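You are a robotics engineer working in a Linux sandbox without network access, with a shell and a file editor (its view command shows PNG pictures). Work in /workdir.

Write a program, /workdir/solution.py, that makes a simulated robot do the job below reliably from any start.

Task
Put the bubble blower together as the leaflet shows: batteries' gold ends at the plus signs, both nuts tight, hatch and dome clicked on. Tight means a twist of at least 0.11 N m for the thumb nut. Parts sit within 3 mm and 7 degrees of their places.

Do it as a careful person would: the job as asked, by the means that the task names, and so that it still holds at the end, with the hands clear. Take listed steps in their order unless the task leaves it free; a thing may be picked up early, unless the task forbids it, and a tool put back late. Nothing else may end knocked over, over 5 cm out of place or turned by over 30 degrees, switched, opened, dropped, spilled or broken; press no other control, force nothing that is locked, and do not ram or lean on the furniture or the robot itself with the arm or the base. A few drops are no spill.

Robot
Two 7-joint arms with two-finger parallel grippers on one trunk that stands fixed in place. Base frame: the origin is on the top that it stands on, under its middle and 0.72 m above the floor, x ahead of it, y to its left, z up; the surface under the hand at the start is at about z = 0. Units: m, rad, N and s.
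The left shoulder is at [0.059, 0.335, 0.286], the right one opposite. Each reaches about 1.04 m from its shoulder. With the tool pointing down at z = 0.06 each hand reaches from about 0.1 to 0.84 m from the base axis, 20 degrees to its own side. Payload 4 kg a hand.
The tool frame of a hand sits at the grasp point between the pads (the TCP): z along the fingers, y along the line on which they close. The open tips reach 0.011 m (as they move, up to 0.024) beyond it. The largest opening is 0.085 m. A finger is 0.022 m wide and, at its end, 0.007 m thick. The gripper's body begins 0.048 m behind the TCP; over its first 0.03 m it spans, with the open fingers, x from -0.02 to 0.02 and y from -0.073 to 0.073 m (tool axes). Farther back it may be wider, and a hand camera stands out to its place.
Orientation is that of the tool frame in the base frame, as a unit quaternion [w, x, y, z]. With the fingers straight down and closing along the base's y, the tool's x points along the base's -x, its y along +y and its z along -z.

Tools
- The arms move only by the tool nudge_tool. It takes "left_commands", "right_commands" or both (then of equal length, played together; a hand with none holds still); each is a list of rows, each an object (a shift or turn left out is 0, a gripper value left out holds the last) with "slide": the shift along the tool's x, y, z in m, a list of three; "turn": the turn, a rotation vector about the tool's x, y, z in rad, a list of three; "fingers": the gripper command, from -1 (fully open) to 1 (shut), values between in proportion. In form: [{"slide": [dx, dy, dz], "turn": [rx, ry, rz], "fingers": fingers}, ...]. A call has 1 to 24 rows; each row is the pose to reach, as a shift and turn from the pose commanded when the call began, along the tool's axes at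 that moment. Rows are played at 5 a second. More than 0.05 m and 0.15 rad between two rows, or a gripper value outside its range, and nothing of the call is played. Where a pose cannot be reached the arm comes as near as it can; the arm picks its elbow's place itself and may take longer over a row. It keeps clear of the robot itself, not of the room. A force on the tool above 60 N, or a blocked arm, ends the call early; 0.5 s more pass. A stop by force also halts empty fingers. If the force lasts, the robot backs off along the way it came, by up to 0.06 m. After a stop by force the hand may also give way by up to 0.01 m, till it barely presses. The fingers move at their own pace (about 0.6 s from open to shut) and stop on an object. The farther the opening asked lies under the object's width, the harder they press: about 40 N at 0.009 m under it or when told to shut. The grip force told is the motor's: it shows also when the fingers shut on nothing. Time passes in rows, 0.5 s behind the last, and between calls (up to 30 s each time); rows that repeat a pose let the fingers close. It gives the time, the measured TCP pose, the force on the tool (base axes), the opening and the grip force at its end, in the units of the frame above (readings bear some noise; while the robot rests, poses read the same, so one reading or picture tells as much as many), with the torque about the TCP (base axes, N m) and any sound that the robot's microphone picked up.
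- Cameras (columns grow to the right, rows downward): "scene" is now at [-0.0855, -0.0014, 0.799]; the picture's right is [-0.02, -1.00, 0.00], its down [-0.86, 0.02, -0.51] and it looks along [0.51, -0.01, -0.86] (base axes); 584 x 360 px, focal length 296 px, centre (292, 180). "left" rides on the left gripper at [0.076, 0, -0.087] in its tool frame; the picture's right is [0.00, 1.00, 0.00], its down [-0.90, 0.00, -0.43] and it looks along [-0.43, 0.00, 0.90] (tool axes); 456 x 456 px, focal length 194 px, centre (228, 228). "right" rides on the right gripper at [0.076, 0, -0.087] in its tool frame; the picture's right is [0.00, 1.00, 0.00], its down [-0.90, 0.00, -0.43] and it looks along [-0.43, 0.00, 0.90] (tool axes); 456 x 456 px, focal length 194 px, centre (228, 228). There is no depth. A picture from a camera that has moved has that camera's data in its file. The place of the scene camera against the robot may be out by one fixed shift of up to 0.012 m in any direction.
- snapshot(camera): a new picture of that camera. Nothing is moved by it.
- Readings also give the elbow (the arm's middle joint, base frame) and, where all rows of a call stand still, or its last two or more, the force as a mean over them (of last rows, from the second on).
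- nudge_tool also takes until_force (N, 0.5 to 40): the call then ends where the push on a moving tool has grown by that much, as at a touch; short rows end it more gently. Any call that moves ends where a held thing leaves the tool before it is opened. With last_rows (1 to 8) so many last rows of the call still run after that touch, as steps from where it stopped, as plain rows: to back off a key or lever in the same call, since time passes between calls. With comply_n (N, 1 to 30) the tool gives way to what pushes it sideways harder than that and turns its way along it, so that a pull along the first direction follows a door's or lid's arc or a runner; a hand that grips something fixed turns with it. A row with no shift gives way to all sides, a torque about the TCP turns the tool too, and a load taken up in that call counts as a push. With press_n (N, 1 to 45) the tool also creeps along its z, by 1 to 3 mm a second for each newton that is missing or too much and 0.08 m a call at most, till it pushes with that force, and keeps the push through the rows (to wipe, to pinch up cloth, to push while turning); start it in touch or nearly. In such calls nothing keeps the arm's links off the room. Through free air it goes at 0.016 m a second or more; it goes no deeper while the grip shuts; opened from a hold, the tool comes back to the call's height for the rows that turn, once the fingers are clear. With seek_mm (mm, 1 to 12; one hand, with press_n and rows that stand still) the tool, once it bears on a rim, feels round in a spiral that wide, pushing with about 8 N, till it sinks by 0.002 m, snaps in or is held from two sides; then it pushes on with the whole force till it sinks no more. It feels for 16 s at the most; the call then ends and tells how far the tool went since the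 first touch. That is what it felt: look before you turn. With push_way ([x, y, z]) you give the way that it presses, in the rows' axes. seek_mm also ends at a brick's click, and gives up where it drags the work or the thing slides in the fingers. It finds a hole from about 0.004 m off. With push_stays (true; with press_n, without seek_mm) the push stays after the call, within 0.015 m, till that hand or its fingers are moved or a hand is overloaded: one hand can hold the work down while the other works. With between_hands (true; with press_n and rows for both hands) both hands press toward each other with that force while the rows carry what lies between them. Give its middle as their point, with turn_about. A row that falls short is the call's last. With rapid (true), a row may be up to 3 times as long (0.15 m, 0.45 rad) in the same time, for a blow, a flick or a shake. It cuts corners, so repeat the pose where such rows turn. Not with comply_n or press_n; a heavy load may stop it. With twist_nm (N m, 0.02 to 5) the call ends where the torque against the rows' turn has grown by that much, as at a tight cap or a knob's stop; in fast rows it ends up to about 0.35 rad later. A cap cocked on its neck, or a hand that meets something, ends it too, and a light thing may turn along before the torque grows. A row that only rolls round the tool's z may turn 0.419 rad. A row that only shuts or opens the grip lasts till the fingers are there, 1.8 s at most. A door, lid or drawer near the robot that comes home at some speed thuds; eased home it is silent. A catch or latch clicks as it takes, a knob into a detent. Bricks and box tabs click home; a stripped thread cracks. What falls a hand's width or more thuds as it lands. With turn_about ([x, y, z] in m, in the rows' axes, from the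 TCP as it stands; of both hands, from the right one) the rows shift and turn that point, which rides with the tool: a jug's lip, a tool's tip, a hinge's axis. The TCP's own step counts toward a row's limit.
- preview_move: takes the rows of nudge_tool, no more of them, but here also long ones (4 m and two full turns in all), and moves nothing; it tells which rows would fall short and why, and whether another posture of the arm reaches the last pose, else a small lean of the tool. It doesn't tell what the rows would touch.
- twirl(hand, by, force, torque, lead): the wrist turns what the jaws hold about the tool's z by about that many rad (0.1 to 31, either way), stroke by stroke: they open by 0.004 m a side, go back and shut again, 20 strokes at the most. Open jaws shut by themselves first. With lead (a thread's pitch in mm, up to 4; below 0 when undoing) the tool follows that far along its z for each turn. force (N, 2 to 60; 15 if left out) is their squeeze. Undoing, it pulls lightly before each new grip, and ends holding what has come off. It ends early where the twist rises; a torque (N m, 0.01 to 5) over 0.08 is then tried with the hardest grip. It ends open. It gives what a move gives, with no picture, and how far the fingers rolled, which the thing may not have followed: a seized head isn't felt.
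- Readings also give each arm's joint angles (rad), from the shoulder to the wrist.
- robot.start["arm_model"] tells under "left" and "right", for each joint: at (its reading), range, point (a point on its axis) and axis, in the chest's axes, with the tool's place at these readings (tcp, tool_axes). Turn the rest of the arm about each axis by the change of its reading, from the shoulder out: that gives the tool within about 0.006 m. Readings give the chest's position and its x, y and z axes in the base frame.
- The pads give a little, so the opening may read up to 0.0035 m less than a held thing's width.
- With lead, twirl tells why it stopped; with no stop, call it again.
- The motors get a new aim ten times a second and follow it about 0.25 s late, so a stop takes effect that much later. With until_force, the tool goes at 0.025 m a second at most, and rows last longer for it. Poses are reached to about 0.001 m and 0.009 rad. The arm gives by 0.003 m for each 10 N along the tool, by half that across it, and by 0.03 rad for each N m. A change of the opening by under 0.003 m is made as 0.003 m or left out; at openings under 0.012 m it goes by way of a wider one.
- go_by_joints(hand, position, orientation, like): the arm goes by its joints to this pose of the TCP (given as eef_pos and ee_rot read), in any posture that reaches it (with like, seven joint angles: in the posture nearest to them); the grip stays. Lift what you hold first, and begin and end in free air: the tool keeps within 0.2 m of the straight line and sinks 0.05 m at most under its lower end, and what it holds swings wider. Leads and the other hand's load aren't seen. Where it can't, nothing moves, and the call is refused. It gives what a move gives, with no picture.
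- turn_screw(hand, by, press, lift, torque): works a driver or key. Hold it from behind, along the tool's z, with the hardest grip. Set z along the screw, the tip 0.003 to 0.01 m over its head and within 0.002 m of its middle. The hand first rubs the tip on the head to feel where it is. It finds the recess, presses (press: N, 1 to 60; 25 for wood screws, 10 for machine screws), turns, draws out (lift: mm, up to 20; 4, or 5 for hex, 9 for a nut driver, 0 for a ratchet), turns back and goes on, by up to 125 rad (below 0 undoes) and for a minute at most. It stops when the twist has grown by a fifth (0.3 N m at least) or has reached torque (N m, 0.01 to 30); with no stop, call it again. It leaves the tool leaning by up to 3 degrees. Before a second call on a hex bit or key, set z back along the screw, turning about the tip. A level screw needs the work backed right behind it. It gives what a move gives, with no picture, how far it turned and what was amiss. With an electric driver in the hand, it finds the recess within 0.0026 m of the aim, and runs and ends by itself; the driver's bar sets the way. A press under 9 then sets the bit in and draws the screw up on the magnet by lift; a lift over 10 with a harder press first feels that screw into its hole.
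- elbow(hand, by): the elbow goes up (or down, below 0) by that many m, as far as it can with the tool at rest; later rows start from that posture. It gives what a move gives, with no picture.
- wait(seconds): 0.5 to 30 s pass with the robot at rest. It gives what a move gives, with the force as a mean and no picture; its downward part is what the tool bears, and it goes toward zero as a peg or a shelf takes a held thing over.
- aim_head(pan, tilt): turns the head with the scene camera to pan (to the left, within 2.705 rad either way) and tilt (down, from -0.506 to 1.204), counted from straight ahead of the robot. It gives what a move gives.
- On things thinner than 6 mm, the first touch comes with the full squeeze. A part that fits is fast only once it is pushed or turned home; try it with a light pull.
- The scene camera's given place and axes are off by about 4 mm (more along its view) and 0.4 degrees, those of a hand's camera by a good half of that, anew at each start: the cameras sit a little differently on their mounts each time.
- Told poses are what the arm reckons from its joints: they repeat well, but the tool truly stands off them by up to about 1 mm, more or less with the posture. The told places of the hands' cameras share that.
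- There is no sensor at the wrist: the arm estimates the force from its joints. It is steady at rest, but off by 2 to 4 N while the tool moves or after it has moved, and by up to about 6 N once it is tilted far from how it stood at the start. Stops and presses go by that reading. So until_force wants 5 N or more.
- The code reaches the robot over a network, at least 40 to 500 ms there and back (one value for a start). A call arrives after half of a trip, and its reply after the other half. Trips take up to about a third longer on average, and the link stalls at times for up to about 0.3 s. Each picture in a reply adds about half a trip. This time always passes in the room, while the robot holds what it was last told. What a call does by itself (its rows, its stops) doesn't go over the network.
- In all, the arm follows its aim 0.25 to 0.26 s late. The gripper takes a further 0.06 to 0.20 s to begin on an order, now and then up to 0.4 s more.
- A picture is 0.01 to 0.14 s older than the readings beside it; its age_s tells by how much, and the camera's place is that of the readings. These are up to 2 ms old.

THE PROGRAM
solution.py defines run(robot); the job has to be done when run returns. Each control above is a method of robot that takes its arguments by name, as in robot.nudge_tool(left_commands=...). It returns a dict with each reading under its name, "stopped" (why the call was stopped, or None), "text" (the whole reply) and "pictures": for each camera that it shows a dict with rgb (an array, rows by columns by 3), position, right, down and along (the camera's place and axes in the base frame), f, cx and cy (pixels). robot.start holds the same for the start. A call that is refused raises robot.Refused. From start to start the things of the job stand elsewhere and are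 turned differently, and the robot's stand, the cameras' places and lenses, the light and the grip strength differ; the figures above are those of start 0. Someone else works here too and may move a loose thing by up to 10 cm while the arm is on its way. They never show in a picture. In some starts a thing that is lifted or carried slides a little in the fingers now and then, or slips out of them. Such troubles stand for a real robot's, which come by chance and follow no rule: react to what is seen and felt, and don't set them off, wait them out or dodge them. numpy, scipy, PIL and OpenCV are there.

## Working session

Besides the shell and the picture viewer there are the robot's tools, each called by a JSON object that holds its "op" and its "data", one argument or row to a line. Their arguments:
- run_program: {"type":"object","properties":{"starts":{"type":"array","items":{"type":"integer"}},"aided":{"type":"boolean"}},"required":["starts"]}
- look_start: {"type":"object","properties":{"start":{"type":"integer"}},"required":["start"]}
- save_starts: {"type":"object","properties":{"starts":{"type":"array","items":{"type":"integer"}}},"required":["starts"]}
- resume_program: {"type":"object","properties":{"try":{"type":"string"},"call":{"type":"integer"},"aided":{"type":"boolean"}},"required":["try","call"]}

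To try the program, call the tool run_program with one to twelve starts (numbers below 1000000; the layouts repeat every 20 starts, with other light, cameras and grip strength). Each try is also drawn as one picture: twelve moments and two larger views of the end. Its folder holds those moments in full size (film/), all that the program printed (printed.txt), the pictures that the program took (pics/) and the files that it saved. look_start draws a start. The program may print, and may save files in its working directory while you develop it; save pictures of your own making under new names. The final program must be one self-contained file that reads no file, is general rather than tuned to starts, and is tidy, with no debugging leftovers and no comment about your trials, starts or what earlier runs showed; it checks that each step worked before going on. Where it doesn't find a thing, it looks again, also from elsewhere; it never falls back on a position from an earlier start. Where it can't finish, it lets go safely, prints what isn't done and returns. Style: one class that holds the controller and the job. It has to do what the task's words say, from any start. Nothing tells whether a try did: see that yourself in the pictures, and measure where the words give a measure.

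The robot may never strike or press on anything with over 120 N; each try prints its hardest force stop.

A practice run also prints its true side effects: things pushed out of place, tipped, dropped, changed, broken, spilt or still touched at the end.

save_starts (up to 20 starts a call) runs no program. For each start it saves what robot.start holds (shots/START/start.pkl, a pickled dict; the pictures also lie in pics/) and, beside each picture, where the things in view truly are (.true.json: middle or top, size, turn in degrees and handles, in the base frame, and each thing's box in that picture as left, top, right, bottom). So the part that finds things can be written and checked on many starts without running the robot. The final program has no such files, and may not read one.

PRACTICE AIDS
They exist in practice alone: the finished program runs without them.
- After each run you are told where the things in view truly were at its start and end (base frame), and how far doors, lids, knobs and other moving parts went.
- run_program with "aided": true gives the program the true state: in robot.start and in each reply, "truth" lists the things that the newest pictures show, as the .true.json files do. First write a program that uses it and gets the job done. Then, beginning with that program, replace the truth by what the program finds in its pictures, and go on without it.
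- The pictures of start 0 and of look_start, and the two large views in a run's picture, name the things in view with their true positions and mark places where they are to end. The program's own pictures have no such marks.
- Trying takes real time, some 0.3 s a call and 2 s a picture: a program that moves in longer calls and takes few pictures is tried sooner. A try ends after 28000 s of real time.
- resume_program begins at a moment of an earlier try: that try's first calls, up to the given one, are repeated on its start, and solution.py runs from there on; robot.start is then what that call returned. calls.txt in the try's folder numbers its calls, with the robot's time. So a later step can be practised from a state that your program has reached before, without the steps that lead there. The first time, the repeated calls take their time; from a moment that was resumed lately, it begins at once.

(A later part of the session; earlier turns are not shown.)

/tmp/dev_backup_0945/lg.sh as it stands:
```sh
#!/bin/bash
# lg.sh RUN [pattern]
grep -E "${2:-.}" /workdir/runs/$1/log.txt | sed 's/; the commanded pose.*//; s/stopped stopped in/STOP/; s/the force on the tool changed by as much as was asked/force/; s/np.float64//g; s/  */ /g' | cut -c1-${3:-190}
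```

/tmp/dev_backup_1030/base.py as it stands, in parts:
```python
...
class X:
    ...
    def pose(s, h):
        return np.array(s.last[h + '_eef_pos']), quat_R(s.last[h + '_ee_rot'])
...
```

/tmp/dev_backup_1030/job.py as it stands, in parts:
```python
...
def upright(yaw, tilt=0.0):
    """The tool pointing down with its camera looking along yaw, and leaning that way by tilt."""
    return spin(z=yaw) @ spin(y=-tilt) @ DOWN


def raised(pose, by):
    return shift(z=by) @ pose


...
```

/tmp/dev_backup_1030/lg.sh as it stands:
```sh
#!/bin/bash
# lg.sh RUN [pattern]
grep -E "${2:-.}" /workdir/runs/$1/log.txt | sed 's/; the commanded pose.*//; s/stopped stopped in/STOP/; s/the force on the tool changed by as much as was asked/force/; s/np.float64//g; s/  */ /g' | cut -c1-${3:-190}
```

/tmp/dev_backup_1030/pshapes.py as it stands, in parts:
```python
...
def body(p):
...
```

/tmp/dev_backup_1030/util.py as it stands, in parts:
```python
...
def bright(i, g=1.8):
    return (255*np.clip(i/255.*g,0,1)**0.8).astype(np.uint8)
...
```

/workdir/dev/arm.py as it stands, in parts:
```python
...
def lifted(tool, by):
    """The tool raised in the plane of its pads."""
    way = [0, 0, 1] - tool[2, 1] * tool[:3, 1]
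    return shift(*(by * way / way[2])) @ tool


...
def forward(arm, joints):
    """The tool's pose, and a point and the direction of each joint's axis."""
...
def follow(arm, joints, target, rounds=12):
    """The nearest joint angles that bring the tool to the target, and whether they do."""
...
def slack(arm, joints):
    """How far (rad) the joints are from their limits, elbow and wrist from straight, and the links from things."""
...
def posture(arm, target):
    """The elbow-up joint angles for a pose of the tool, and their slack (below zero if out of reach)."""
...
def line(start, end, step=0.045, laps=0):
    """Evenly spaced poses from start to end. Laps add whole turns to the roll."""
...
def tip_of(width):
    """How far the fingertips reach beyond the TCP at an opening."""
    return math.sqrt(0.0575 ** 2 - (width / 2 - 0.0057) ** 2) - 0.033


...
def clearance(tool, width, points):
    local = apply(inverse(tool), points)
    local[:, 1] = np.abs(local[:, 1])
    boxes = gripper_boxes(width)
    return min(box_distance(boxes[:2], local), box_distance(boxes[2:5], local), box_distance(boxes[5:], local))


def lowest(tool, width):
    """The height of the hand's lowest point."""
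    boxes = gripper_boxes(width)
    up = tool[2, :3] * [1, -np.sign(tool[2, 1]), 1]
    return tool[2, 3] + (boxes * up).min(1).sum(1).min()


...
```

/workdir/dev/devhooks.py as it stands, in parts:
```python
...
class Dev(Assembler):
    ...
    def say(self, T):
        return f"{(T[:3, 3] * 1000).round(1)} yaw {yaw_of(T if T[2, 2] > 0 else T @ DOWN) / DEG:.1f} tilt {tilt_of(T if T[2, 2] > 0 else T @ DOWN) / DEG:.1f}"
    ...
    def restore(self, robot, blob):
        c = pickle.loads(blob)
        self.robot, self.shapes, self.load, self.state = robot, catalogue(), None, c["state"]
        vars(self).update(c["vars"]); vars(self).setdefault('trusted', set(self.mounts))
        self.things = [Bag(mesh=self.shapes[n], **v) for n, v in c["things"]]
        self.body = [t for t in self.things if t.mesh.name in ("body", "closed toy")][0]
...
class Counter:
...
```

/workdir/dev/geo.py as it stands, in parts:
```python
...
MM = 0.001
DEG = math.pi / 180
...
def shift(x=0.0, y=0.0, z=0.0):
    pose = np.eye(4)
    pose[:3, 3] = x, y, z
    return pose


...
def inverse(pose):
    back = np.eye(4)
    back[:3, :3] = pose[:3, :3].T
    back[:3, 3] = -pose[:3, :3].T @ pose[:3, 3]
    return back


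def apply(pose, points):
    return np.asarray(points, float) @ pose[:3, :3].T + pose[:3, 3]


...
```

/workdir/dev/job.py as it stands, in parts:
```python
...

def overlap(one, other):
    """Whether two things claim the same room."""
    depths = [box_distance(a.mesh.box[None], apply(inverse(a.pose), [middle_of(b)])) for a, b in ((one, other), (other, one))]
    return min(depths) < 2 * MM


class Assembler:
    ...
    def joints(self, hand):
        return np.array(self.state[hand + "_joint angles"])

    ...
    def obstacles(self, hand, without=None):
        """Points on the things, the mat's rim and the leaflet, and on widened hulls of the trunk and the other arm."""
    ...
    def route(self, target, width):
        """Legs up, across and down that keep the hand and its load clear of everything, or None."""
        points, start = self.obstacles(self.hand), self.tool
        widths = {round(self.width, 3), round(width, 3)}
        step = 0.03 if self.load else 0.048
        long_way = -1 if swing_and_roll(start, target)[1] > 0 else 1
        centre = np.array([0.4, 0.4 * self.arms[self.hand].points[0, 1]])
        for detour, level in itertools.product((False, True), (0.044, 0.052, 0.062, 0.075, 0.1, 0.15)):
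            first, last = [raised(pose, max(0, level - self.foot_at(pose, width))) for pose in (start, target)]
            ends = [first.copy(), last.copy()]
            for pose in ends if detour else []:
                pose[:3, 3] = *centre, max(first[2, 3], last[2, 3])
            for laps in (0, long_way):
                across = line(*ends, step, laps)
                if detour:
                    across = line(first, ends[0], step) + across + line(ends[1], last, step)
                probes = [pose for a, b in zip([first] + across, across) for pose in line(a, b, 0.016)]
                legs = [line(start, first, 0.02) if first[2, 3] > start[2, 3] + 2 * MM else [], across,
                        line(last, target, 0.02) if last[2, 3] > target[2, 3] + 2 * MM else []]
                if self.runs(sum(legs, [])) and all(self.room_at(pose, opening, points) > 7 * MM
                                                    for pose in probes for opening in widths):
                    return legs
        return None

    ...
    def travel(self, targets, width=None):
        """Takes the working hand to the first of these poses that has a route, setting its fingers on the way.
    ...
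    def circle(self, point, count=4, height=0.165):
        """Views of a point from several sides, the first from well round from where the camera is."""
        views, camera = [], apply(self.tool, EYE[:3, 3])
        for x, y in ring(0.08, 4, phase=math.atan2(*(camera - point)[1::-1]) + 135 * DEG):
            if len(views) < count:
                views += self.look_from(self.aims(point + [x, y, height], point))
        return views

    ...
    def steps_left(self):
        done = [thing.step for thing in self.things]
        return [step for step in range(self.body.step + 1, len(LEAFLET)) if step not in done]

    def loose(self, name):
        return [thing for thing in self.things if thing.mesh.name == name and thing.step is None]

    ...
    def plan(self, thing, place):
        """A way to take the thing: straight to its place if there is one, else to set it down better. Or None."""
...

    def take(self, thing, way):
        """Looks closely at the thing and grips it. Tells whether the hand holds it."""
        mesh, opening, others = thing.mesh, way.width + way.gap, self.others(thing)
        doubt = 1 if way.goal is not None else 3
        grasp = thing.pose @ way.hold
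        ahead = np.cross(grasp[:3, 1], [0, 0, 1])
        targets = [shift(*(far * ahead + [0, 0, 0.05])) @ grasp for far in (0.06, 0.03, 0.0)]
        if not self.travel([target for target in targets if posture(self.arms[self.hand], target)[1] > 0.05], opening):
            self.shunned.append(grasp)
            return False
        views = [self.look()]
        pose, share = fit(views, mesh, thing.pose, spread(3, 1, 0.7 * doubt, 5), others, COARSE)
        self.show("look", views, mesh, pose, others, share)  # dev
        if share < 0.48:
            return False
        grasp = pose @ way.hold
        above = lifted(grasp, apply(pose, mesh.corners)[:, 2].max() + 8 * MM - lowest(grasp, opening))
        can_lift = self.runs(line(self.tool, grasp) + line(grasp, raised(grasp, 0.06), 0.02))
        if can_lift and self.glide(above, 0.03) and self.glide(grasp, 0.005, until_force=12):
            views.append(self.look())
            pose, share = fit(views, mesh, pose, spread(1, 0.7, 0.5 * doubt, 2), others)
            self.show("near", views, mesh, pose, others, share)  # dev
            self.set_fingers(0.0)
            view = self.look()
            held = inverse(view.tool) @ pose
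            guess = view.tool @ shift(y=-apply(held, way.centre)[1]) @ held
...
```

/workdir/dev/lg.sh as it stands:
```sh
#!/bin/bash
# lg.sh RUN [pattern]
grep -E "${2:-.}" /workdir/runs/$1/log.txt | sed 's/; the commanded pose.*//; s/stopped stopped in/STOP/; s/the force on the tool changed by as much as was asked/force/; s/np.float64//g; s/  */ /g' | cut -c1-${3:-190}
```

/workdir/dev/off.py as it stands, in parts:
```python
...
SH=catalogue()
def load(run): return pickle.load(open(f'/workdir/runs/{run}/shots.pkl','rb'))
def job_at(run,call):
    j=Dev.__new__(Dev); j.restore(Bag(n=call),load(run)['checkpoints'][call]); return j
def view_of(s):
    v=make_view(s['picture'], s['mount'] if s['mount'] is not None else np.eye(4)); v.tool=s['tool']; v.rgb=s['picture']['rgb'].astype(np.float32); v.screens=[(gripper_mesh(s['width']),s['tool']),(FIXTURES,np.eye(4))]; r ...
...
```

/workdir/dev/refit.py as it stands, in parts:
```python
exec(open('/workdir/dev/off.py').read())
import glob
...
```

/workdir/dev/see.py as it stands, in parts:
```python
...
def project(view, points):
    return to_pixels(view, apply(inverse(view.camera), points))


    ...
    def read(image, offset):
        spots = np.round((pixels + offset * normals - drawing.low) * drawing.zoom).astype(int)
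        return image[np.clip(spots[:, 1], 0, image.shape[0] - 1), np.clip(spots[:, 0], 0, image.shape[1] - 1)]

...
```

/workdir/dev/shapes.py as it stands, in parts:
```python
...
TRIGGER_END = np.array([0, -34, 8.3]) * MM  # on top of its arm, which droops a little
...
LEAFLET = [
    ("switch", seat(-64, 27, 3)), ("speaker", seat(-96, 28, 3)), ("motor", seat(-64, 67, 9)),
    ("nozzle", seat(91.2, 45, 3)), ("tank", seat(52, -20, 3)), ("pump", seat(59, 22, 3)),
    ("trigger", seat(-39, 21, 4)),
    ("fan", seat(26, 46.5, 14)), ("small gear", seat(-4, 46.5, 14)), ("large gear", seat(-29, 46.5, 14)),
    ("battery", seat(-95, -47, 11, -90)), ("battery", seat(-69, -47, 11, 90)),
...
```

View /tmp/o.png

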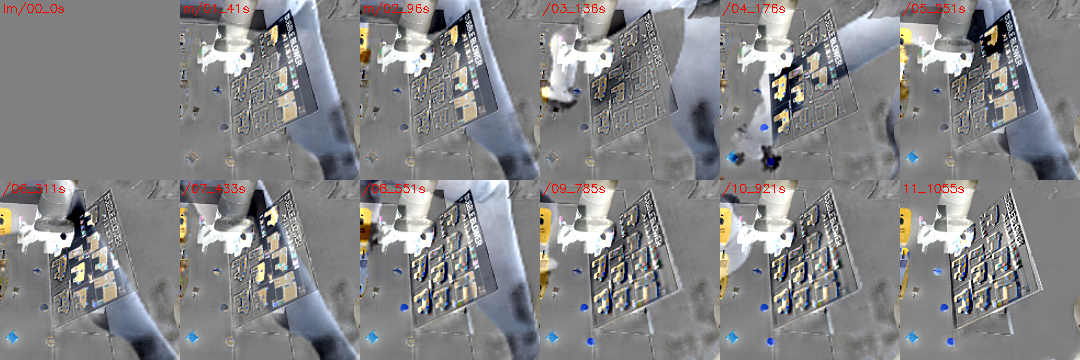

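```bash
cd /workdir; dev/lg.sh 045_start408 . 170 | awk -F'[[|]' '$2>=430 && $2<=520' | grep -v "offset\|confirm"; cat > /tmp/e.py <<'E'
exec(open('/workdir/dev/off.py').read())
D=load('045_start408')
T=[]
for k,s in enumerate(D['shots']):
    if 296<=s['call']<=345:
        v=view_of(s); im=bright(np.clip(v.rgb,0,255),1.3).copy()
        for a,b in (((308,-205,0),(732,-205,0)),((308,-205,0),(308,-350,268)),((732,-205,0),(732,-350,268))):
            P=np.linspace(a,b,200)*MM; loc=apply(inverse(v.camera),P); P=P[loc[:,2]>0.02]
            for p in project(v,P):
                if abs(p).max()<2000: cv2.circle(im,(int(p[0]),int(p[1])),1,(255,0,255),-1)
        cv2.putText(im,f"#{k} call {s['call']}",(3,14),0,0.55,(255,0,0),2); T.append(cv2.resize(im,(320,320)))
print(len(T))
while len(T)%5: T.append(T[0]*0)
cv2.imwrite('/tmp/o.png',np.vstack([np.hstack(T[i:i+5]) for i in range(0,len(T),5)])[...,::-1])
E
python /tmp/e.py
```

```text
[433|290] load battery #108/1 [579.1 122.9 61.9] yaw -89.0 tilt 0.3 0.77 0.21
[433|290] body body #108/1 [510.3 47.7 7.2] yaw -179.5 tilt 0.2 0.74 [ 0.4 -1.6 1.3] yaw 0.1 tilt 0.2
[435|292] load battery #109/1 [578.6 94.2 31.4] yaw -89.8 tilt 0.2 0.76 0.27
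[435|292] body body #109/2 [510.2 47.8 7.1] yaw -179.6 tilt 0.0 0.72 [ 0.1 -0.1 -0.1] yaw -0.1 tilt 0.2
[437|293] insert [0. 0.] tool [-0.18 0.07 0.09] [0.3, -0.4, 0.3]
[440|295] placed battery False [([-69.0, -45.0, 33.0], 90, 10), ([-94.0, -47.0, 19.0], -90, 10)]
[443|298] body body #111/2 [510.4 47.9 7.3] yaw -179.6 tilt 0.2 0.71 [-0.2 -0.2 0.2] yaw 0.0 tilt 0.2
[443|298] verified battery 11 [([-69.0, -48.0, 19.0], 90, 15), ([-94.0, -47.0, 19.0], -90, 11)]
[443|298] CHECKPOINT 12 cover cpu 61
[446|300] elbow [ 1.44 0.7 0.67 1.82 -0.37 0.6 -0.63] True
[452|307] body body #114/3 [510.9 48.2 7.5] yaw -179.5 tilt 0.2 0.71 [-0.5 -0.2 0.2] yaw 0.0 tilt 0.4
[452|307] CHECKPOINT 12 cover cpu 63
[452|307] == cover ('right', 4.0, 'direct', 0.014, '[798.8 11.2 54.6] yaw 0.1 tilt 24.0')
[458|309] look cover #116/1 [779.4 48.2 7.2] yaw -179.9 tilt 0.2 0.8
[461|312] near cover #117/2 [779.5 48.3 6.9] yaw -179.8 tilt 0.3 0.79
[463|314] held cover #118/1 [779.5 47.7 7. ] yaw -179.8 tilt 0.2 0.78
[463|314] width 0.0359 0.036000000000000004 43.0 in hand [-1.5 0.2 -1.6] yaw -0.3 tilt 0.3
[467|317] load cover #119/1 [651.6 47.1 93. ] yaw -179.4 tilt 0.4 0.76 0.16
[467|317] body body #119/1 [510.3 48.8 6.9] yaw -179.4 tilt 0.2 0.73 [ 0.5 -0.6 -0.6] yaw 0.1 tilt 0.1
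[470|319] load cover #120/1 [509.7 49.1 56.8] yaw -179.4 tilt 0.2 0.77 0.1
[470|319] body body #120/2 [509.9 49.2 7.1] yaw -179.4 tilt 0.2 0.66 [ 0.4 -0.5 0.1] yaw 0.0 tilt 0.0
[472|320] insert [0. 0.] tool [-0.35 0.04 -0.9 ] [1.0, 1.3, 0.8]
[475|322] placed cover False [([-12.0, 0.0, 70.0], 0, 0)]
[484|326] body body #122/2 [510. 49.4 7.1] yaw -179.4 tilt 0.3 0.76 [-0.1 -0.1 0.1] yaw -0.0 tilt 0.1
[484|326] verified cover 12 [([-12.0, 0.0, 36.0], 0, 0)]
[484|326] CHECKPOINT 13 nut cpu 65
[484|326] == nut ('right', 2.2, 'direct', 0.014, '[ 388.1 -175.3 34. ] yaw -74.6 tilt 0.0')
[484|326] elbow [ 0.85 1.11 0.63 0.7 -0.55 1.44 -2.03] True
[496|331] look nut #123/1 [ 387.6 -175.4 6.8] yaw 104.9 tilt 0.0 0.82
[499|334] near nut #124/2 [ 387.4 -175.4 6.9] yaw 105.4 tilt 0.1 0.83
[500|336] held nut #125/1 [ 387.8 -175.6 6.9] yaw 105.4 tilt 0.1 0.81
[500|336] width 0.0263 0.0267 42.5 in hand [-0.3 0.3 -0. ] yaw -0.7 tilt 0.5
[505|339] load nut #126/1 [626.4 -39.6 68.1] yaw 120.8 tilt 0.5 0.82 0.11
[505|339] body closed toy #126/1 [510.5 48.9 8.3] yaw -179.7 tilt 0.3 0.8 [-0.5 0.4 1.1] yaw -0.3 tilt 0.6
[507|341] load nut #127/1 [611.7 -15.1 59.2] yaw 120.5 tilt 0.3 0.81 0.08
[507|341] body closed toy #127/2 [510.5 48.9 8.2] yaw -179.7 tilt 0.4 0.76 [-0. 0. -0.1] yaw -0.0 tilt 0.2
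[509|342] insert [0. 0.] tool [-0.05 0.54 -4.42] [-1.5, -1.5, 6.3]
[516|343] twirl 2.0943951023931953 0.08 {'fingers rolled': 2.094, 'strokes': 2} None [612.3 -16. 72.2] yaw 179.1 tilt 0.3
[519|345] body closed toy #128/1 [510.8 49.2 7.2] yaw -179.3 tilt 0.6 0.69 [-0.3 -0.3 -1. ] yaw 0.4 tilt 0.3
19
```

View /tmp/o.png

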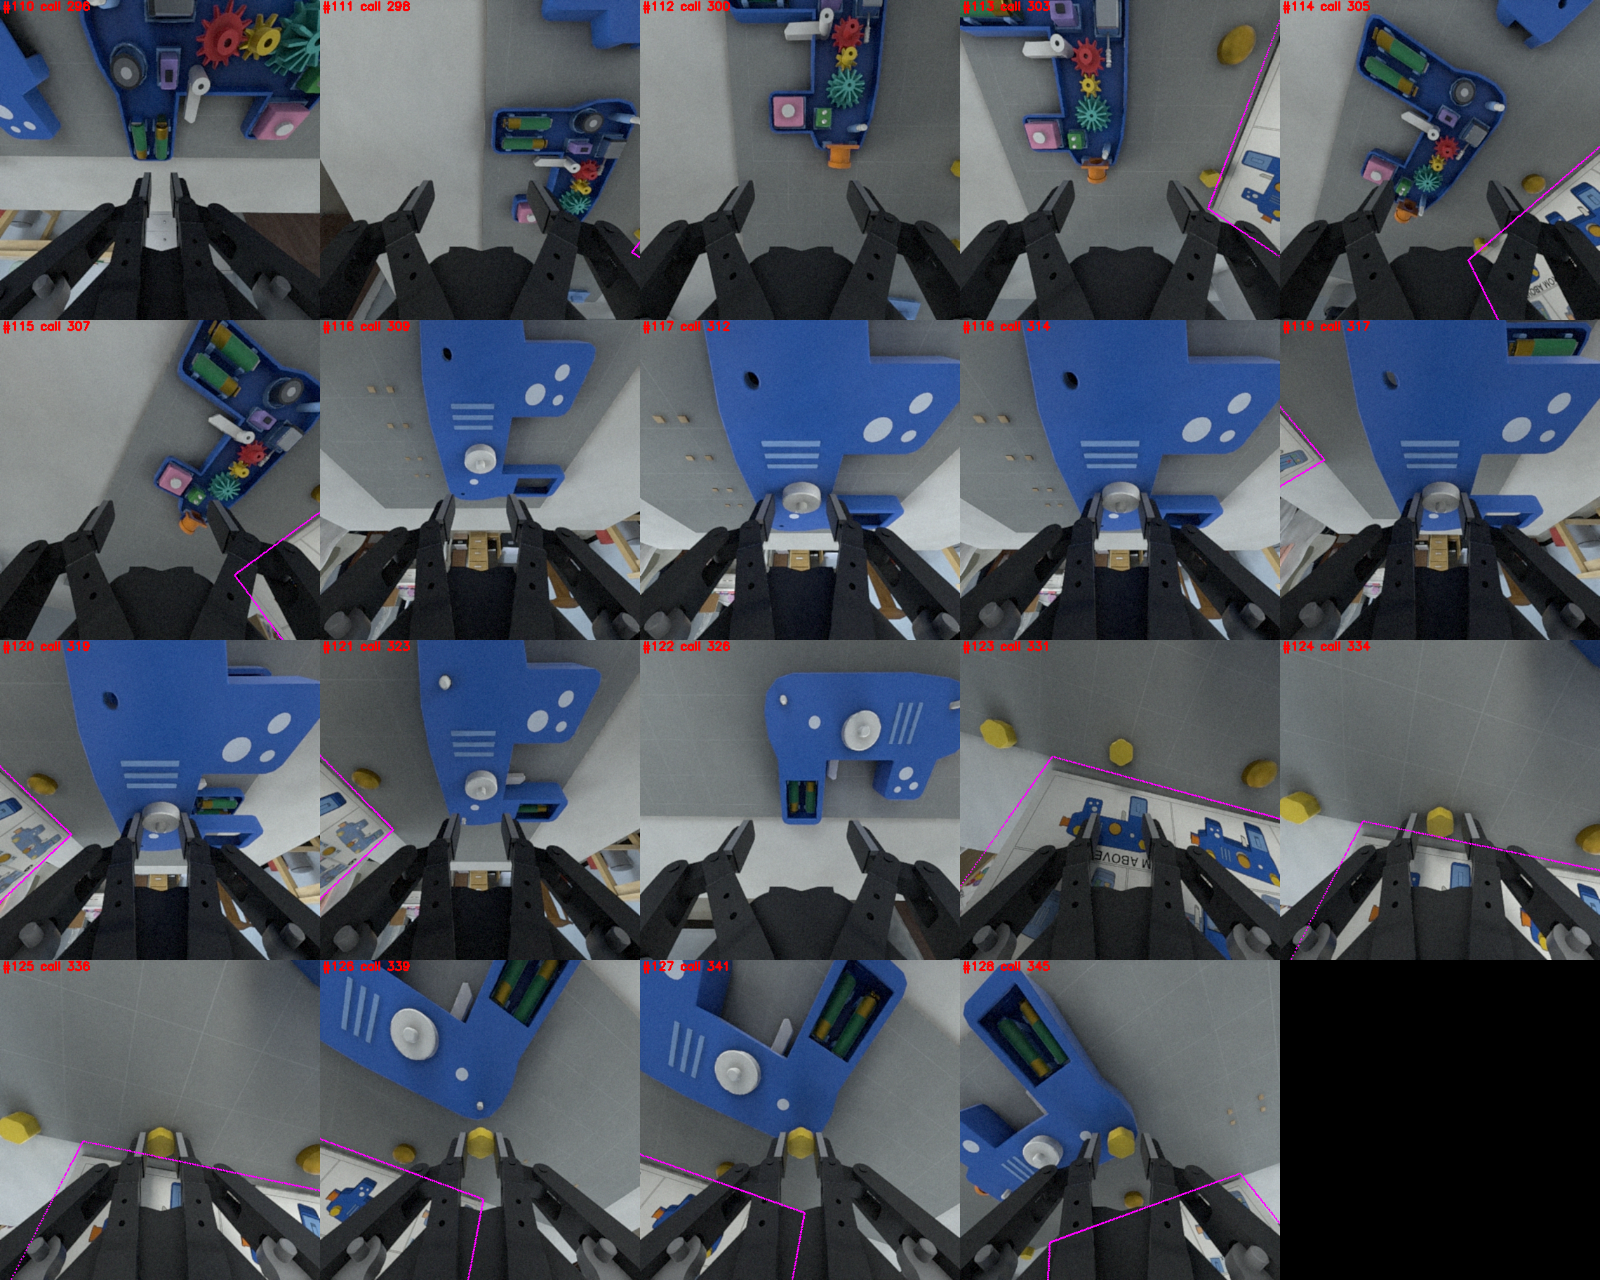

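```bash
cd /workdir; sed -n 322,334p runs/045_start408/calls.txt | cut -c1-200; cat > /tmp/f.py <<'E'
exec(open('/workdir/dev/off.py').read())
D=load('045_start408')
j=job_at('045_start408',326); arm=j.arms['right']; q=j.joints('right')
L=np.array([(x,-0.205-145/268*z,z) for x in np.arange(0.308,0.733,0.004) for z in np.arange(0,0.269,0.004)])
def rep(q):
    T,P,_=forward(arm,q); out=[]
    for a,b in ((1,3),(3,5)):
        S=np.linspace(P[a],P[b],40); d=np.linalg.norm(S[:,None]-L,axis=2); out.append(round(d.min(),3))
    return out,round(clearance(T,0.06,L),3),round(slack(arm,q),2),q.round(2),T[:3,3].round(3),P[3].round(3),P[5].round(3)
print(rep(q))
j.robot=Bag(n=0)
s=[s for s in D['shots'] if s['call']==331][0]
j.hand='right'
legs=j.route(s['tool'],0.0407)
print([len(l) for l in legs])
for p in sum(legs,[]):
    q,ok=follow(arm,q,p); print(*rep(q))
E
python /tmp/f.py
```

```text
322 475.0 s nudge_tool
323 475.1 s snapshot
324 479.6 s nudge_tool
325 483.8 s nudge_tool
326 483.9 s snapshot
327 486.6 s elbow
328 488.2 s nudge_tool
329 492.2 s nudge_tool
330 496.1 s nudge_tool
331 496.2 s snapshot
332 497.5 s nudge_tool
333 498.9 s nudge_tool
334 499.0 s snapshot
([0.21, 0.361], 0.03, 0.5, array([ 0.85,  1.11,  0.63,  0.7 , -0.55,  1.44, -2.03]), array([0.595, 0.091, 0.119]), array([ 0.315, -0.051,  0.471]), array([0.592, 0.092, 0.429]))
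[3, 26, 5]
[0.21, 0.362] 0.03 0.47 [ 0.85  1.09  0.63  0.67 -0.55  1.48 -2.04] [0.593 0.093 0.138] [ 0.314 -0.054  0.476] [0.59  0.093 0.447]
[0.21, 0.362] 0.03 0.43 [ 0.84  1.08  0.63  0.63 -0.54  1.52 -2.05] [0.593 0.093 0.155] [ 0.315 -0.057  0.481] [0.59  0.093 0.465]
[0.21, 0.361] 0.03 0.39 [ 0.83  1.07  0.63  0.59 -0.54  1.57 -2.06] [0.593 0.093 0.173] [ 0.316 -0.061  0.484] [0.59  0.093 0.482]
[0.214, 0.369] 0.03 0.5 [ 0.84  1.03  0.62  0.7  -0.52  1.52 -1.9 ] [0.586 0.08  0.173] [ 0.305 -0.064  0.501] [0.584 0.081 0.482]
[0.217, 0.376] 0.03 0.58 [ 0.86  0.98  0.6   0.8  -0.49  1.46 -1.74] [0.579 0.068 0.173] [ 0.295 -0.069  0.517] [0.576 0.068 0.482]
[0.22, 0.381] 0.03 0.62 [ 0.86  0.94  0.59  0.88 -0.46  1.42 -1.59] [0.572 0.055 0.173] [ 0.287 -0.075  0.531] [0.569 0.056 0.482]
[0.222, 0.386] 0.03 0.67 [ 0.86  0.9   0.56  0.96 -0.44  1.37 -1.44] [0.564 0.043 0.173] [ 0.28  -0.082  0.545] [0.562 0.043 0.482]
[0.223, 0.39] 0.03 0.71 [ 0.86  0.86  0.54  1.04 -0.41  1.33 -1.3 ] [0.556 0.03  0.173] [ 0.274 -0.09   0.557] [0.554 0.031 0.482]
[0.225, 0.393] 0.03 0.75 [ 0.85  0.82  0.51  1.11 -0.38  1.29 -1.16] [0.549 0.018 0.173] [ 0.269 -0.099  0.569] [0.547 0.019 0.482]
[0.226, 0.394] 0.03 0.78 [ 0.84  0.79  0.49  1.17 -0.35  1.26 -1.02] [0.542 0.005 0.173] [ 0.264 -0.109  0.58 ] [0.54  0.006 0.482]
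[0.227, 0.392] 0.03 0.82 [ 0.83  0.75  0.46  1.23 -0.32  1.22 -0.89] [ 0.534 -0.007  0.173] [ 0.26 -0.12  0.59] [ 0.533 -0.007  0.482]
[0.228, 0.388] 0.03 0.85 [ 0.82  0.72  0.43  1.29 -0.3   1.19 -0.76] [ 0.527 -0.02   0.173] [ 0.256 -0.13   0.6  ] [ 0.526 -0.019  0.482]
[0.229, 0.381] 0.03 0.88 [ 0.8   0.69  0.4   1.35 -0.27  1.16 -0.63] [ 0.52  -0.032  0.173] [ 0.253 -0.142  0.609] [ 0.519 -0.032  0.482]
[0.23, 0.373] 0.03 0.91 [ 0.77  0.66  0.37  1.4  -0.24  1.13 -0.5 ] [ 0.513 -0.045  0.173] [ 0.249 -0.153  0.617] [ 0.511 -0.044  0.482]
[0.23, 0.363] 0.03 0.94 [ 0.75  0.63  0.34  1.45 -0.22  1.1  -0.37] [ 0.505 -0.057  0.173] [ 0.246 -0.165  0.625] [ 0.504 -0.057  0.482]
[0.231, 0.353] 0.03 0.97 [ 0.72  0.6   0.31  1.5  -0.19  1.07 -0.24] [ 0.498 -0.07   0.173] [ 0.242 -0.176  0.633] [ 0.497 -0.069  0.482]
[0.232, 0.343] 0.03 0.97 [ 0.7   0.57  0.28  1.54 -0.17  1.05 -0.11] [ 0.491 -0.083  0.173] [ 0.239 -0.188  0.639] [ 0.49  -0.082  0.482]
[0.233, 0.333] 0.03 0.94 [ 0.66  0.54  0.24  1.59 -0.14  1.03  0.02] [ 0.483 -0.095  0.173] [ 0.235 -0.2    0.645] [ 0.483 -0.095  0.482]
[0.233, 0.324] 0.03 0.9 [ 0.63  0.52  0.21  1.63 -0.12  1.01  0.15] [ 0.476 -0.108  0.173] [ 0.232 -0.211  0.651] [ 0.476 -0.107  0.482]
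[0.234, 0.315] 0.03 0.86 [ 0.6   0.49  0.18  1.67 -0.1   0.99  0.28] [ 0.469 -0.12   0.173] [ 0.228 -0.223  0.656] [ 0.468 -0.12   0.482]
[0.235, 0.306] 0.03 0.82 [ 0.56  0.47  0.15  1.72 -0.08  0.97  0.41] [ 0.462 -0.133  0.173] [ 0.224 -0.234  0.661] [ 0.461 -0.132  0.482]
[0.236, 0.297] 0.03 0.78 [ 0.52  0.44  0.12  1.76 -0.06  0.95  0.54] [ 0.454 -0.145  0.173] [ 0.219 -0.245  0.666] [ 0.454 -0.145  0.482]
[0.237, 0.288] 0.03 0.74 [ 0.48  0.42  0.09  1.79 -0.04  0.93  0.68] [ 0.447 -0.158  0.173] [ 0.215 -0.255  0.67 ] [ 0.447 -0.157  0.482]
[0.237, 0.28] 0.03 0.7 [ 0.44  0.4   0.06  1.83 -0.03  0.92  0.81] [ 0.44  -0.171  0.173] [ 0.21  -0.266  0.674] [ 0.44  -0.17   0.482]
[0.238, 0.272] 0.03 0.67 [ 0.4   0.37  0.03  1.87 -0.01  0.9   0.95] [ 0.432 -0.183  0.173] [ 0.204 -0.275  0.677] [ 0.433 -0.182  0.482]
[0.239, 0.264] 0.03 0.63 [0.35 0.35 0.   1.9  0.   0.89 1.09] [ 0.425 -0.196  0.173] [ 0.199 -0.285  0.681] [ 0.425 -0.195  0.482]
[0.24, 0.257] 0.03 0.6 [ 0.31  0.33 -0.03  1.93  0.01  0.88  1.24] [ 0.418 -0.208  0.173] [ 0.193 -0.294  0.684] [ 0.418 -0.207  0.482]
[0.241, 0.251] 0.03 0.57 [ 0.26  0.31 -0.05  1.96  0.02  0.87  1.38] [ 0.41  -0.221  0.173] [ 0.186 -0.302  0.686] [ 0.411 -0.22   0.482]
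[0.242, 0.244] 0.03 0.54 [ 0.21  0.29 -0.08  2.    0.03  0.86  1.53] [ 0.403 -0.233  0.173] [ 0.18  -0.31   0.689] [ 0.404 -0.233  0.482]
[0.241, 0.229] 0.021 0.51 [ 0.21  0.32 -0.07  2.02  0.03  0.8   1.53] [ 0.403 -0.234  0.155] [ 0.192 -0.307  0.685] [ 0.404 -0.233  0.465]
[0.239, 0.214] 0.013 0.48 [ 0.22  0.36 -0.07  2.05  0.04  0.74  1.53] [ 0.403 -0.234  0.138] [ 0.205 -0.304  0.68 ] [ 0.404 -0.233  0.447]
[0.236, 0.199] 0.005 0.46 [ 0.22  0.39 -0.07  2.07  0.04  0.68  1.52] [ 0.403 -0.234  0.12 ] [ 0.219 -0.3    0.674] [ 0.404 -0.233  0.429]
[0.233, 0.185] -0.001 0.44 [ 0.22  0.43 -0.06  2.09  0.05  0.62  1.52] [ 0.403 -0.234  0.102] [ 0.233 -0.297  0.668] [ 0.404 -0.233  0.412]
[0.23, 0.172] -0.004 0.42 [ 0.23  0.47 -0.06  2.11  0.05  0.56  1.51] [ 0.403 -0.234  0.085] [ 0.248 -0.293  0.66 ] [ 0.404 -0.233  0.394]
```

```bash
cd /workdir; python - <<'E'
def sub(f,a,b):
    s=open(f).read(); assert s.count(a)==1,(f,a,s.count(a)); open(f,'w').write(s.replace(a,b))
J='dev/job.py'
sub(J,"""        widths = {round(self.width, 3), round(width, 3)}
""","""        if clearance(target, width, points) < 3 * MM:
            return None
        widths = {round(self.width, 3), round(width, 3)}
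""")
sub(J,"""    def take(self, thing, way):
""",'''    def lookouts(self, thing, way):
        """Poses from which the thing shows well, with a free way on to above it."""
        grasp, opening, points = thing.pose @ way.hold, way.width + way.gap, self.obstacles(self.hand, thing)
        above = poised(thing.mesh, thing.pose, way)
        needed = min(6 * MM, clearance(above, opening, points) - MM)
        for far in (0.06, 0.03, 0.0):
            lookout = shift(*(far * np.cross(grasp[:3, 1], [0, 0, 1]) + [0, 0, 0.05])) @ grasp
            if (posture(self.arms[self.hand], lookout)[1] > 0.05
                    and all(clearance(pose, opening, points) > needed for pose in line(above, lookout, 0.008))):
                yield lookout

    def take(self, thing, way):
''')
sub(J,"""        grasp = thing.pose @ way.hold
        ahead = np.cross(grasp[:3, 1], [0, 0, 1])
        targets = [shift(*(far * ahead + [0, 0, 0.05])) @ grasp for far in (0.06, 0.03, 0.0)]
        if not self.travel([target for target in targets if posture(self.arms[self.hand], target)[1] > 0.05], opening):
            self.shunned.append(grasp)
            return False
""","""        if not self.travel(self.lookouts(thing, way), opening):
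            self.shunned.append(thing.pose @ way.hold)
            return False
""")
sub(J,"""        grasp = pose @ way.hold
        above = lifted(grasp, apply(pose, mesh.corners)[:, 2].max() + 8 * MM - lowest(grasp, opening))
""","""        grasp, above = pose @ way.hold, poised(mesh, pose, way)
""")
sub(J,"""def overlap(one, other):""",'''def poised(mesh, pose, way):
    """The pose of the tool, on its way to hold a thing, with the open fingers just above it."""
    grasp = pose @ way.hold
    return lifted(grasp, apply(pose, mesh.corners)[:, 2].max() + 8 * MM - lowest(grasp, way.width + way.gap))


def overlap(one, other):''')
E
cat > /tmp/g.py <<'E'
exec(open('/workdir/dev/off.py').read())
import glob, collections
stat=collections.Counter(); 
for run in sorted(glob.glob('/workdir/runs/045_*')):
    run=run.split('/')[-1]; D=load(run)
    for call,blob in D['checkpoints'].items():
        j=Dev.__new__(Dev); Dev.restore.__globals__['catalogue']=lambda:SH; j.restore(Bag(n=call),blob); step=j.steps_left()[0]; name,place=LEAFLET[step]
        if not j.loose(name): continue
        th=sorted(j.loose(name), key=lambda thing: np.linalg.norm((thing.pose - j.body.pose @ place)[:3, 3]))[0]
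        way=j.plan(th,place)
        if not way: print(run,call,name,'NO WAY'); continue
        other=way.hand!=j.hand
        if other:
            o=j.hand; j.hand=way.hand; side=np.sign(j.arms[o].points[0,1])
            j.state[o+'_joint angles']=posture(j.arms[o],shift(0.48,0.55*side,0.36)@upright(side*40*DEG))[0]
        L=list(j.lookouts(th,way)); g=th.pose@way.hold; pts=j.obstacles(j.hand)
        fars=[round(np.linalg.norm((l-g)[:2,3]),2) for l in L if clearance(l,way.width+way.gap,pts)>3*MM]
        stat[tuple(fars)]+=1
        if fars[:1]!=[0.06]: print(run,call,name,way.hand,fars,j.say(g))
    # trigger
    j.things=[t for t in j.things if t.step is not None]+[Bag(mesh=SH['hatch'],pose=j.body.pose@LEAFLET[-1][1],step=16)]
    place = j.body.pose @ dict(LEAFLET)["trigger"] @ shift(*TRIGGER_END) @ shift(x=5 * MM, z=tip_of(0) - 3*MM)
    print(run,'trigger room',[round(clearance(raised(shift(*(o*place[:3,0]))@place@upright(y),0.04),0,j.obstacles(j.hand)),4) for y in (0,math.pi) for o in (-0.012,0,0.012)])
print(stat)
E
python /tmp/g.py
```

```text
045_start403 32 switch right [0.0] [121.5 215.2  36.5] yaw 111.6 tilt 0.0
045_start403 148 pump right [0.0] [620.3  99.4  42.5] yaw 96.6 tilt 0.0
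045_start403 175 trigger right [] [79.5 60.8 43. ] yaw -146.2 tilt 0.1
045_start403 181 trigger right [0.0] [84.9 64.5 42.2] yaw -146.3 tilt 15.0
045_start403 272 battery right [0.03, 0.0] [755.1 -85.1  35.7] yaw 0.0 tilt 12.0
045_start403 290 battery right [0.0] [838.5 -85.3  36.3] yaw -0.3 tilt 24.0
045_start403 309 cover left [0.03, 0.0] [831.1 102.3  54.6] yaw -41.9 tilt 24.0
045_start403 318 cover left [0.03, 0.0] [831.1 102.3  54.6] yaw -41.9 tilt 24.0
045_start403 509 hatch left [0.03, 0.0] [124.2 -62.9  39. ] yaw 139.1 tilt 0.0
045_start403 trigger room [0.0111, 0.016, 0.0186, 0.0111, 0.016, 0.0186]
045_start405 32 switch right [0.0] [142.8 269.6  29.8] yaw 124.0 tilt 30.0
045_start405 113 nozzle left [0.03, 0.0] [ 112.7 -105.1   42.8] yaw 152.7 tilt 1.3
045_start405 188 trigger right [0.0] [130.7  19.7  46.5] yaw -169.9 tilt 0.1
045_start405 278 battery left [0.0] [752.5 -85.5  36.3] yaw 0.2 tilt 24.0
045_start405 300 battery right [0.03, 0.0] [837.  -85.4  36.3] yaw 0.7 tilt 24.0
045_start405 324 cover left [0.03, 0.0] [806.6  96.   54.6] yaw 22.0 tilt 24.0
045_start405 332 cover left [0.03, 0.0] [806.6  96.   54.6] yaw 22.0 tilt 24.0
045_start405 363 cover right [0.03, 0.0] [ 722.8 -102.2   52.1] yaw -28.9 tilt 1.0
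045_start405 371 cover right [0.03, 0.0] [ 722.8 -102.2   52.1] yaw -28.9 tilt 1.0
045_start405 trigger room [0.0111, 0.016, 0.0183, 0.0111, 0.016, 0.0183]
045_start408 173 trigger right [0.0] [82.6 89.4 46.5] yaw -79.6 tilt 0.1
045_start408 245 battery left [0.0] [751.4 -83.8  36.3] yaw 0.5 tilt 24.0
045_start408 274 battery right [0.03, 0.0] [836.8 -83.7  36.3] yaw 0.5 tilt 24.0
045_start408 298 cover right [0.0] [798.8  11.2  54.6] yaw 0.1 tilt 24.0
045_start408 307 cover right [0.0] [798.8  11.2  54.6] yaw 0.1 tilt 24.0
045_start408 326 nut right [0.03, 0.0] [ 388.1 -175.3   34. ] yaw -74.6 tilt 0.0
045_start408 403 nut left [0.03, 0.0] [ 257.7 -192.4   34. ] yaw -12.0 tilt 0.0
045_start408 478 dome left [0.03, 0.0] [ 555.2 -157.4   32.5] yaw -104.4 tilt 0.0
045_start408 trigger room [0.0111, 0.016, 0.0184, 0.0111, 0.016, 0.0184]
045_start410 33 switch right [0.0] [121.1 225.   28.2] yaw 120.4 tilt 15.0
045_start410 272 battery left [0.0] [752.5 -85.   36.3] yaw 0.0 tilt 24.0
045_start410 276 battery left [0.0] [834.1 -85.1  35.7] yaw -0.2 tilt 36.0
045_start410 302 battery right [0.03, 0.0] [837.5 -85.1  36.3] yaw -0.2 tilt 24.0
045_start410 324 cover right [0.0] [798.8  57.4  54.6] yaw 15.4 tilt 24.0
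045_start410 332 cover right [0.0] [798.8  57.4  54.6] yaw 15.4 tilt 24.0
045_start410 trigger room [0.0111, 0.016, 0.0184, 0.0111, 0.016, 0.0184]
045_start411 32 switch right [0.0] [109.4  52.6  44.3] yaw -157.9 tilt 0.0
045_start411 86 nozzle left [0.03, 0.0] [ 261.5 -175.3   42.8] yaw -37.0 tilt 1.3
045_start411 286 battery left [0.03, 0.0] [751.6 -87.   35.4] yaw 0.0 tilt 30.0
045_start411 306 battery right [0.0] [719.6 -75.9  33.9] yaw -1.5 tilt 0.0
045_start411 326 battery right [0.0] [839.6 -87.2  36.3] yaw -0.2 tilt 24.0
045_start411 344 cover left [0.0] [791.8  96.4  53.9] yaw 8.1 tilt 12.0
045_start411 352 cover left [0.0] [791.8  96.4  53.9] yaw 8.1 tilt 12.0
045_start411 trigger room [0.0111, 0.0159, 0.0185, 0.0111, 0.0159, 0.0185]
045_start412 213 battery left [0.0] [752.9 -85.9  36.3] yaw 0.1 tilt 24.0
045_start412 243 battery right [0.03, 0.0] [837.8 -86.3  36.3] yaw 0.3 tilt 24.0
045_start412 267 cover left [0.0] [789.1 110.   53.9] yaw 20.5 tilt 12.0
045_start412 276 cover left [0.0] [789.1 110.   53.9] yaw 20.5 tilt 12.0
045_start412 298 nut left [0.03, 0.0] [ 304.1 -155.4   34. ] yaw -105.7 tilt 0.0
045_start412 459 hatch left [0.0] [103.2 -55.6  39. ] yaw 101.0 tilt 0.0
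045_start412 trigger room [0.0111, 0.016, 0.0183, 0.0111, 0.016, 0.0183]
045_start416 211 trigger left [0.03, 0.0] [845.  -49.1  49.3] yaw 160.7 tilt 47.2
045_start416 255 trigger left [0.0] [91.  47.  42.2] yaw -171.1 tilt 15.0
045_start416 356 battery right [0.03, 0.0] [754.2 -87.3  35.7] yaw -0.2 tilt 12.0
045_start416 374 battery right [0.03, 0.0] [837.  -87.4  36.3] yaw -1.2 tilt 24.0
045_start416 393 cover right [0.0] [800.3   7.4  54.6] yaw -0.2 tilt 24.0
045_start416 401 cover right [0.0] [800.3   7.4  54.6] yaw -0.2 tilt 24.0
045_start416 trigger room [0.0111, 0.0159, 0.0185, 0.0111, 0.0159, 0.0185]
045_start419 31 switch right [0.0] [108.2  30.1  42.5] yaw -176.1 tilt 0.0
045_start419 192 trigger right [0.03, 0.0] [117.3  92.   43. ] yaw -114.3 tilt 0.1
045_start419 267 battery right [0.03, 0.0] [752.8 -86.1  35.7] yaw 0.0 tilt 12.0
045_start419 286 battery right [0.03, 0.0] [836.5 -86.2  36.3] yaw 0.4 tilt 24.0
045_start419 307 cover left [0.0] [790.3 117.3  53.9] yaw 14.7 tilt 12.0
045_start419 315 cover left [0.0] [790.3 117.3  53.9] yaw 14.7 tilt 12.0
045_start419 415 nut left [0.03, 0.0] [ 258.3 -172.1   34. ] yaw -100.2 tilt 0.0
045_start419 505 hatch left [0.03, 0.0] [118.9 -68.1  39. ] yaw 157.6 tilt 0.0
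045_start419 trigger room [0.0111, 0.016, 0.0184, 0.0111, 0.016, 0.0184]
Counter({(0.06, 0.03, 0.0): 110, (0.0,): 31, (0.03, 0.0): 27, (): 1})
```

```bash
cd /workdir; for r in 403 405 410 411 416 419 412; do echo "--- $r"; dev/lg.sh 045_start$r "==|SLIP|NOT CONF|SHIFT|route|spot|MISS|untw|left the tool" 150 | awk '{k=$3; if ($2=="==") {c[$3$4]++}; print}' | grep -v "'direct'" ; dev/lg.sh 045_start$r "==" 150 | awk '{printf "%s ", $3}'; echo; done
```

```text
--- 403
[167|103] no route []
[197|125] no route []
[214|137] LOAD SHIFTED
[214|137] spot [619.8 99.9 42.9] yaw 97.0 tilt 0.0 -> [620. 100. 6.] yaw 95.8 tilt 0.0
[223|142] no route []
[271|176] no route ['[29.6 27.4 93. ] yaw -146.2 tilt 0.1', '[54.5 44.1 93. ] yaw -146.2 tilt 0.1', '[79.5 60.8 93. ] yaw -146.2 tilt 0.1']
[277|177] no route []
[277|177] no route []
[287|181] == trigger ('right', 4.8, 'PINCH to 0', 0.014, '[84.9 64.5 42.2] yaw -146.3 tilt 15.0')
[301|188] spot [199.9 105.8 42.6] yaw -86.3 tilt 15.0 -> [200.3 98.7 6.1] yaw 93.7 tilt 0.1
[305|190] SLIP trigger [180.9 92.3 42.6] yaw 84.3 tilt 0.3
[305|190] STOP row 7 (right hand): the held thing left the tool
switch speaker motor nozzle tank pump pump trigger trigger trigger fan small large battery battery cover nut nut dome hatch 
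--- 405
[43|32] == switch ('right', 5.1, 'PINCH to 0', 0.014, '[142.8 269.6 29.8] yaw 124.0 tilt 30.0')
[80|39] spot [326.5 90.6 36.2] yaw 125.9 tilt 30.0 -> [320. 100. 6.] yaw -53.9 tilt 0.0
[509|351] LOAD SHIFTED
[509|351] spot [721.3 -99.5 55.2] yaw -59.2 tilt 24.0 -> [685.1 -80.9 6. ] yaw -149.3 tilt 0.0
[526|359] no route []
switch switch speaker motor nozzle tank pump trigger fan fan small large battery battery cover cover nut nut dome hatch 
--- 410
[3|2] untwist [ 2.04 -0.19 1.62 1.66 0.19 1.47 2.7 ]
[51|33] == switch ('right', 3.1, 'PINCH to 0', 0.014, '[121.1 225. 28.2] yaw 120.4 tilt 15.0')
[90|40] spot [222.4 95.8 34.4] yaw 119.8 tilt 15.0 -> [220. 100. 6.] yaw -59.9 tilt 0.0
[431|276] no route ['[752.5 -85. 86.3] yaw 0.0 tilt 24.0']
[432|277] no route []
[432|277] no route []
switch switch speaker speaker motor nozzle tank pump trigger fan small large battery battery battery cover nut nut dome hatch 
--- 411
[200|115] == tank ('left', 2.9, 'PINCH to 0', 0.014, '[264. 190.2 29.4] yaw 104.8 tilt 15.0')
[209|122] spot [296.8 69.5 36.1] yaw 105.6 tilt 15.0 -> [295. 75. 6.] yaw 16.6 tilt 0.0
[323|209] == fan ('left', 4.9, 'PINCH to 0', 0.014, '[397.8 163.9 33.4] yaw -88.6 tilt 0.1')
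[335|216] spot [419.9 74.5 37.6] yaw -88.3 tilt 9.0 -> [420. 75. 6.1] yaw 91.0 tilt 0.0
[430|286] == battery ('left', 7.4, 'PINCH to 0', 0.014, '[751.6 -87. 35.4] yaw 0.0 tilt 30.0')
[440|294] spot [714.9 -75.4 36.6] yaw -0.1 tilt 27.0 -> [720. -75. 5.9] yaw -179.9 tilt 0.0
[450|300] no route []
[1070|516] == dome ('left', 5.6, 'PINCH to 0', 0.014, '[ 660.3 -154.9 33.6] yaw 180.0 tilt 25.0')
[1084|524] spot [ 642.9 -149.1 38.1] yaw 179.9 tilt 21.0 -> [ 645. -150. 6.1] yaw -14.0 tilt 0.0
[1098|534] no route []
switch speaker motor nozzle tank tank pump trigger fan fan fan small large battery battery battery cover nut nut dome dome hatch 
--- 416
[308|174] == trigger ('right', 8.3, 'PINCH to 0', 0.014, '[765.8 -62.8 56.8] yaw -83.0 tilt 17.1')
[318|177] no route []
[377|211] == trigger ('left', 83.4, 'PINCH to 155', 0.003, '[845. -49.1 49.3] yaw 160.7 tilt 47.2')
[411|224] no route []
[411|224] no route []
[411|224] no route []
[441|246] == trigger ('left', 15.4, 'PINCH to 0', 0.014, '[90.6 42.1 35.3] yaw -41.6 tilt 45.1')
[457|252] no route []
[460|253] no route ['[172.8 -46.2 98.7] yaw -11.5 tilt 0.0', '[136.4 -64.8 82. ] yaw -41.5 tilt 15.0', '[170.3 -6.9 98.7] yaw 18.5 tilt 0.0']
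[462|255] == trigger ('left', 5.9, 'PINCH to 0', 0.014, '[91. 47. 42.2] yaw -171.1 tilt 15.0')
[482|263] spot [223.1 45.2 42.6] yaw -171.0 tilt 15.0 -> [216.5 44.4 6.1] yaw 10.3 tilt 0.1
switch speaker motor nozzle tank pump trigger trigger trigger trigger trigger fan small large battery battery cover nut nut dome hatch 
--- 419
[130|78] LOAD SHIFTED
[130|78] spot [438.1 38.1 38. ] yaw -120.0 tilt 0.0 -> [437.8 37.6 6. ] yaw 60.0 tilt 0.0
[163|101] LOAD SHIFTED
[163|101] spot [438.4 38.7 39.4] yaw -120.0 tilt 0.0 -> [437.9 37.6 6. ] yaw 60.4 tilt 0.0
switch speaker motor motor motor nozzle tank pump trigger fan small large battery battery cover nut nut dome hatch hatch 
--- 412
[4|2] untwist [ 2.48 -0.33 2.12 1.46 0.28 1.51 2.79]
switch speaker motor nozzle tank pump trigger fan small large battery battery cover nut nut dome hatch 
```

```bash
cd /workdir; dev/lg.sh 045_start416 . 170 | awk -F'[[|]' '$2>=270 && $2<=490' | grep -v "offset\|confirm\|elbow\|CHECKP"; dev/lg.sh 045_start416 "found trigger" | head -1
```

```text
[288|166] body body #62/2 [534. 67.5 6.2] yaw 98.8 tilt 0.3 0.79 [-0.2 0. -0.2] yaw -0.1 tilt 0.2
[308|174] body body #69/3 [533.9 67.8 6.3] yaw 98.8 tilt 0.3 0.76 [ 0.3 -0. 0.1] yaw 0.0 tilt 0.1
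[308|174] found trigger #67/1 [766.9 -37.3 31.2] yaw 115.6 tilt 59.3 0.6 58 [(10, 59), (9, 58)] None err [696.9 -70.6 25.6] true tilt 0 yaw 9.0
[308|174] == trigger ('right', 8.3, 'PINCH to 0', 0.014, '[765.8 -62.8 56.8] yaw -83.0 tilt 17.1')
[315|176] look trigger #71/1 [766.1 -37.3 31.3] yaw 113.7 tilt 60.0 0.11
[318|177] no route []
[358|203] body body #80/2 [533.9 67.4 6.4] yaw 98.8 tilt 0.4 0.79 [-0.3 0.1 0. ] yaw 0.0 tilt 0.1
[377|211] body body #87/3 [534. 67.8 6.5] yaw 98.8 tilt 0.3 0.76 [ 0.4 -0.1 0.1] yaw -0.0 tilt 0.1
[377|211] found trigger #None/0 [841.3 -49.9 41. ] yaw -79.9 tilt 43.9 0.71 28 [(23, 42), (22, 45)] None err [742.5 -88.6 4.9] true tilt 0 yaw 9.0
[377|211] == trigger ('left', 83.4, 'PINCH to 155', 0.003, '[845. -49.1 49.3] yaw 160.7 tilt 47.2')
[404|221] mount left 4 [-0.7 -1. -0.2] yaw 0.3 tilt 0.1 0.67
[404|221] cal body #92/4 [535.8 66.5 6.1] yaw 98.7 tilt 0.4
[409|223] look trigger #93/1 [837.8 -49.9 41.1] yaw -78.3 tilt 43.8 0.33
[411|224] no route []
[411|224] no route []
[411|224] no route []
[441|246] body body #100/2 [535.8 65.9 5.9] yaw 98.6 tilt 0.2 0.68 [-0.6 0.1 -0.2] yaw -0.0 tilt 0.1
[441|246] found trigger #103/2 [87.1 45.3 37.9] yaw -128.6 tilt 45.7 0.6 27 [(40, 113), (2, 149)] None err [-5.6 20.3 -3.9] true tilt 0 yaw 9.0
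[441|246] == trigger ('left', 15.4, 'PINCH to 0', 0.014, '[90.6 42.1 35.3] yaw -41.6 tilt 45.1')
[452|248] look trigger #105/1 [87.1 44.5 37.8] yaw -129.4 tilt 45.3 0.4
[457|252] no route []
[460|253] no route ['[172.8 -46.2 98.7] yaw -11.5 tilt 0.0', '[136.4 -64.8 82. ] yaw -41.5 tilt 15.0', '[170.3 -6.9 98.7] yaw 18.5 tilt 0.0']
[462|255] found trigger #107/2 [84.8 46.1 6.1] yaw 8.8 tilt 0.1 0.79 122 [(87, 159), (82, 159)] None err [-0.2 -0.4 -0.5] true tilt 0 yaw 9.0
[462|255] == trigger ('left', 5.9, 'PINCH to 0', 0.014, '[91. 47. 42.2] yaw -171.1 tilt 15.0')
[476|258] look trigger #108/1 [85.8 46.1 6.2] yaw 9.2 tilt 0.9 0.78
[480|261] near trigger #109/2 [85.5 46.2 5.8] yaw 9.5 tilt 1.3 0.76
[482|263] held trigger #110/1 [84.2 46.5 5.8] yaw 10.3 tilt 1.7 0.68
[482|263] width 0.0127 0.013000000000000001 21.1 in hand [-0. -0.5 0.4] yaw -1.1 tilt 0.7
[482|263] spot [223.1 45.2 42.6] yaw -171.0 tilt 15.0 -> [216.5 44.4 6.1] yaw 10.3 tilt 0.1
[308|174] found trigger #67/1 [766.9 -37.3 31.2] yaw 115.6 tilt 59.3 0.6 58 [(10, 59), (9, 58)] None err [696.9 -70.6 25.6] true tilt 0 yaw 9.0
```

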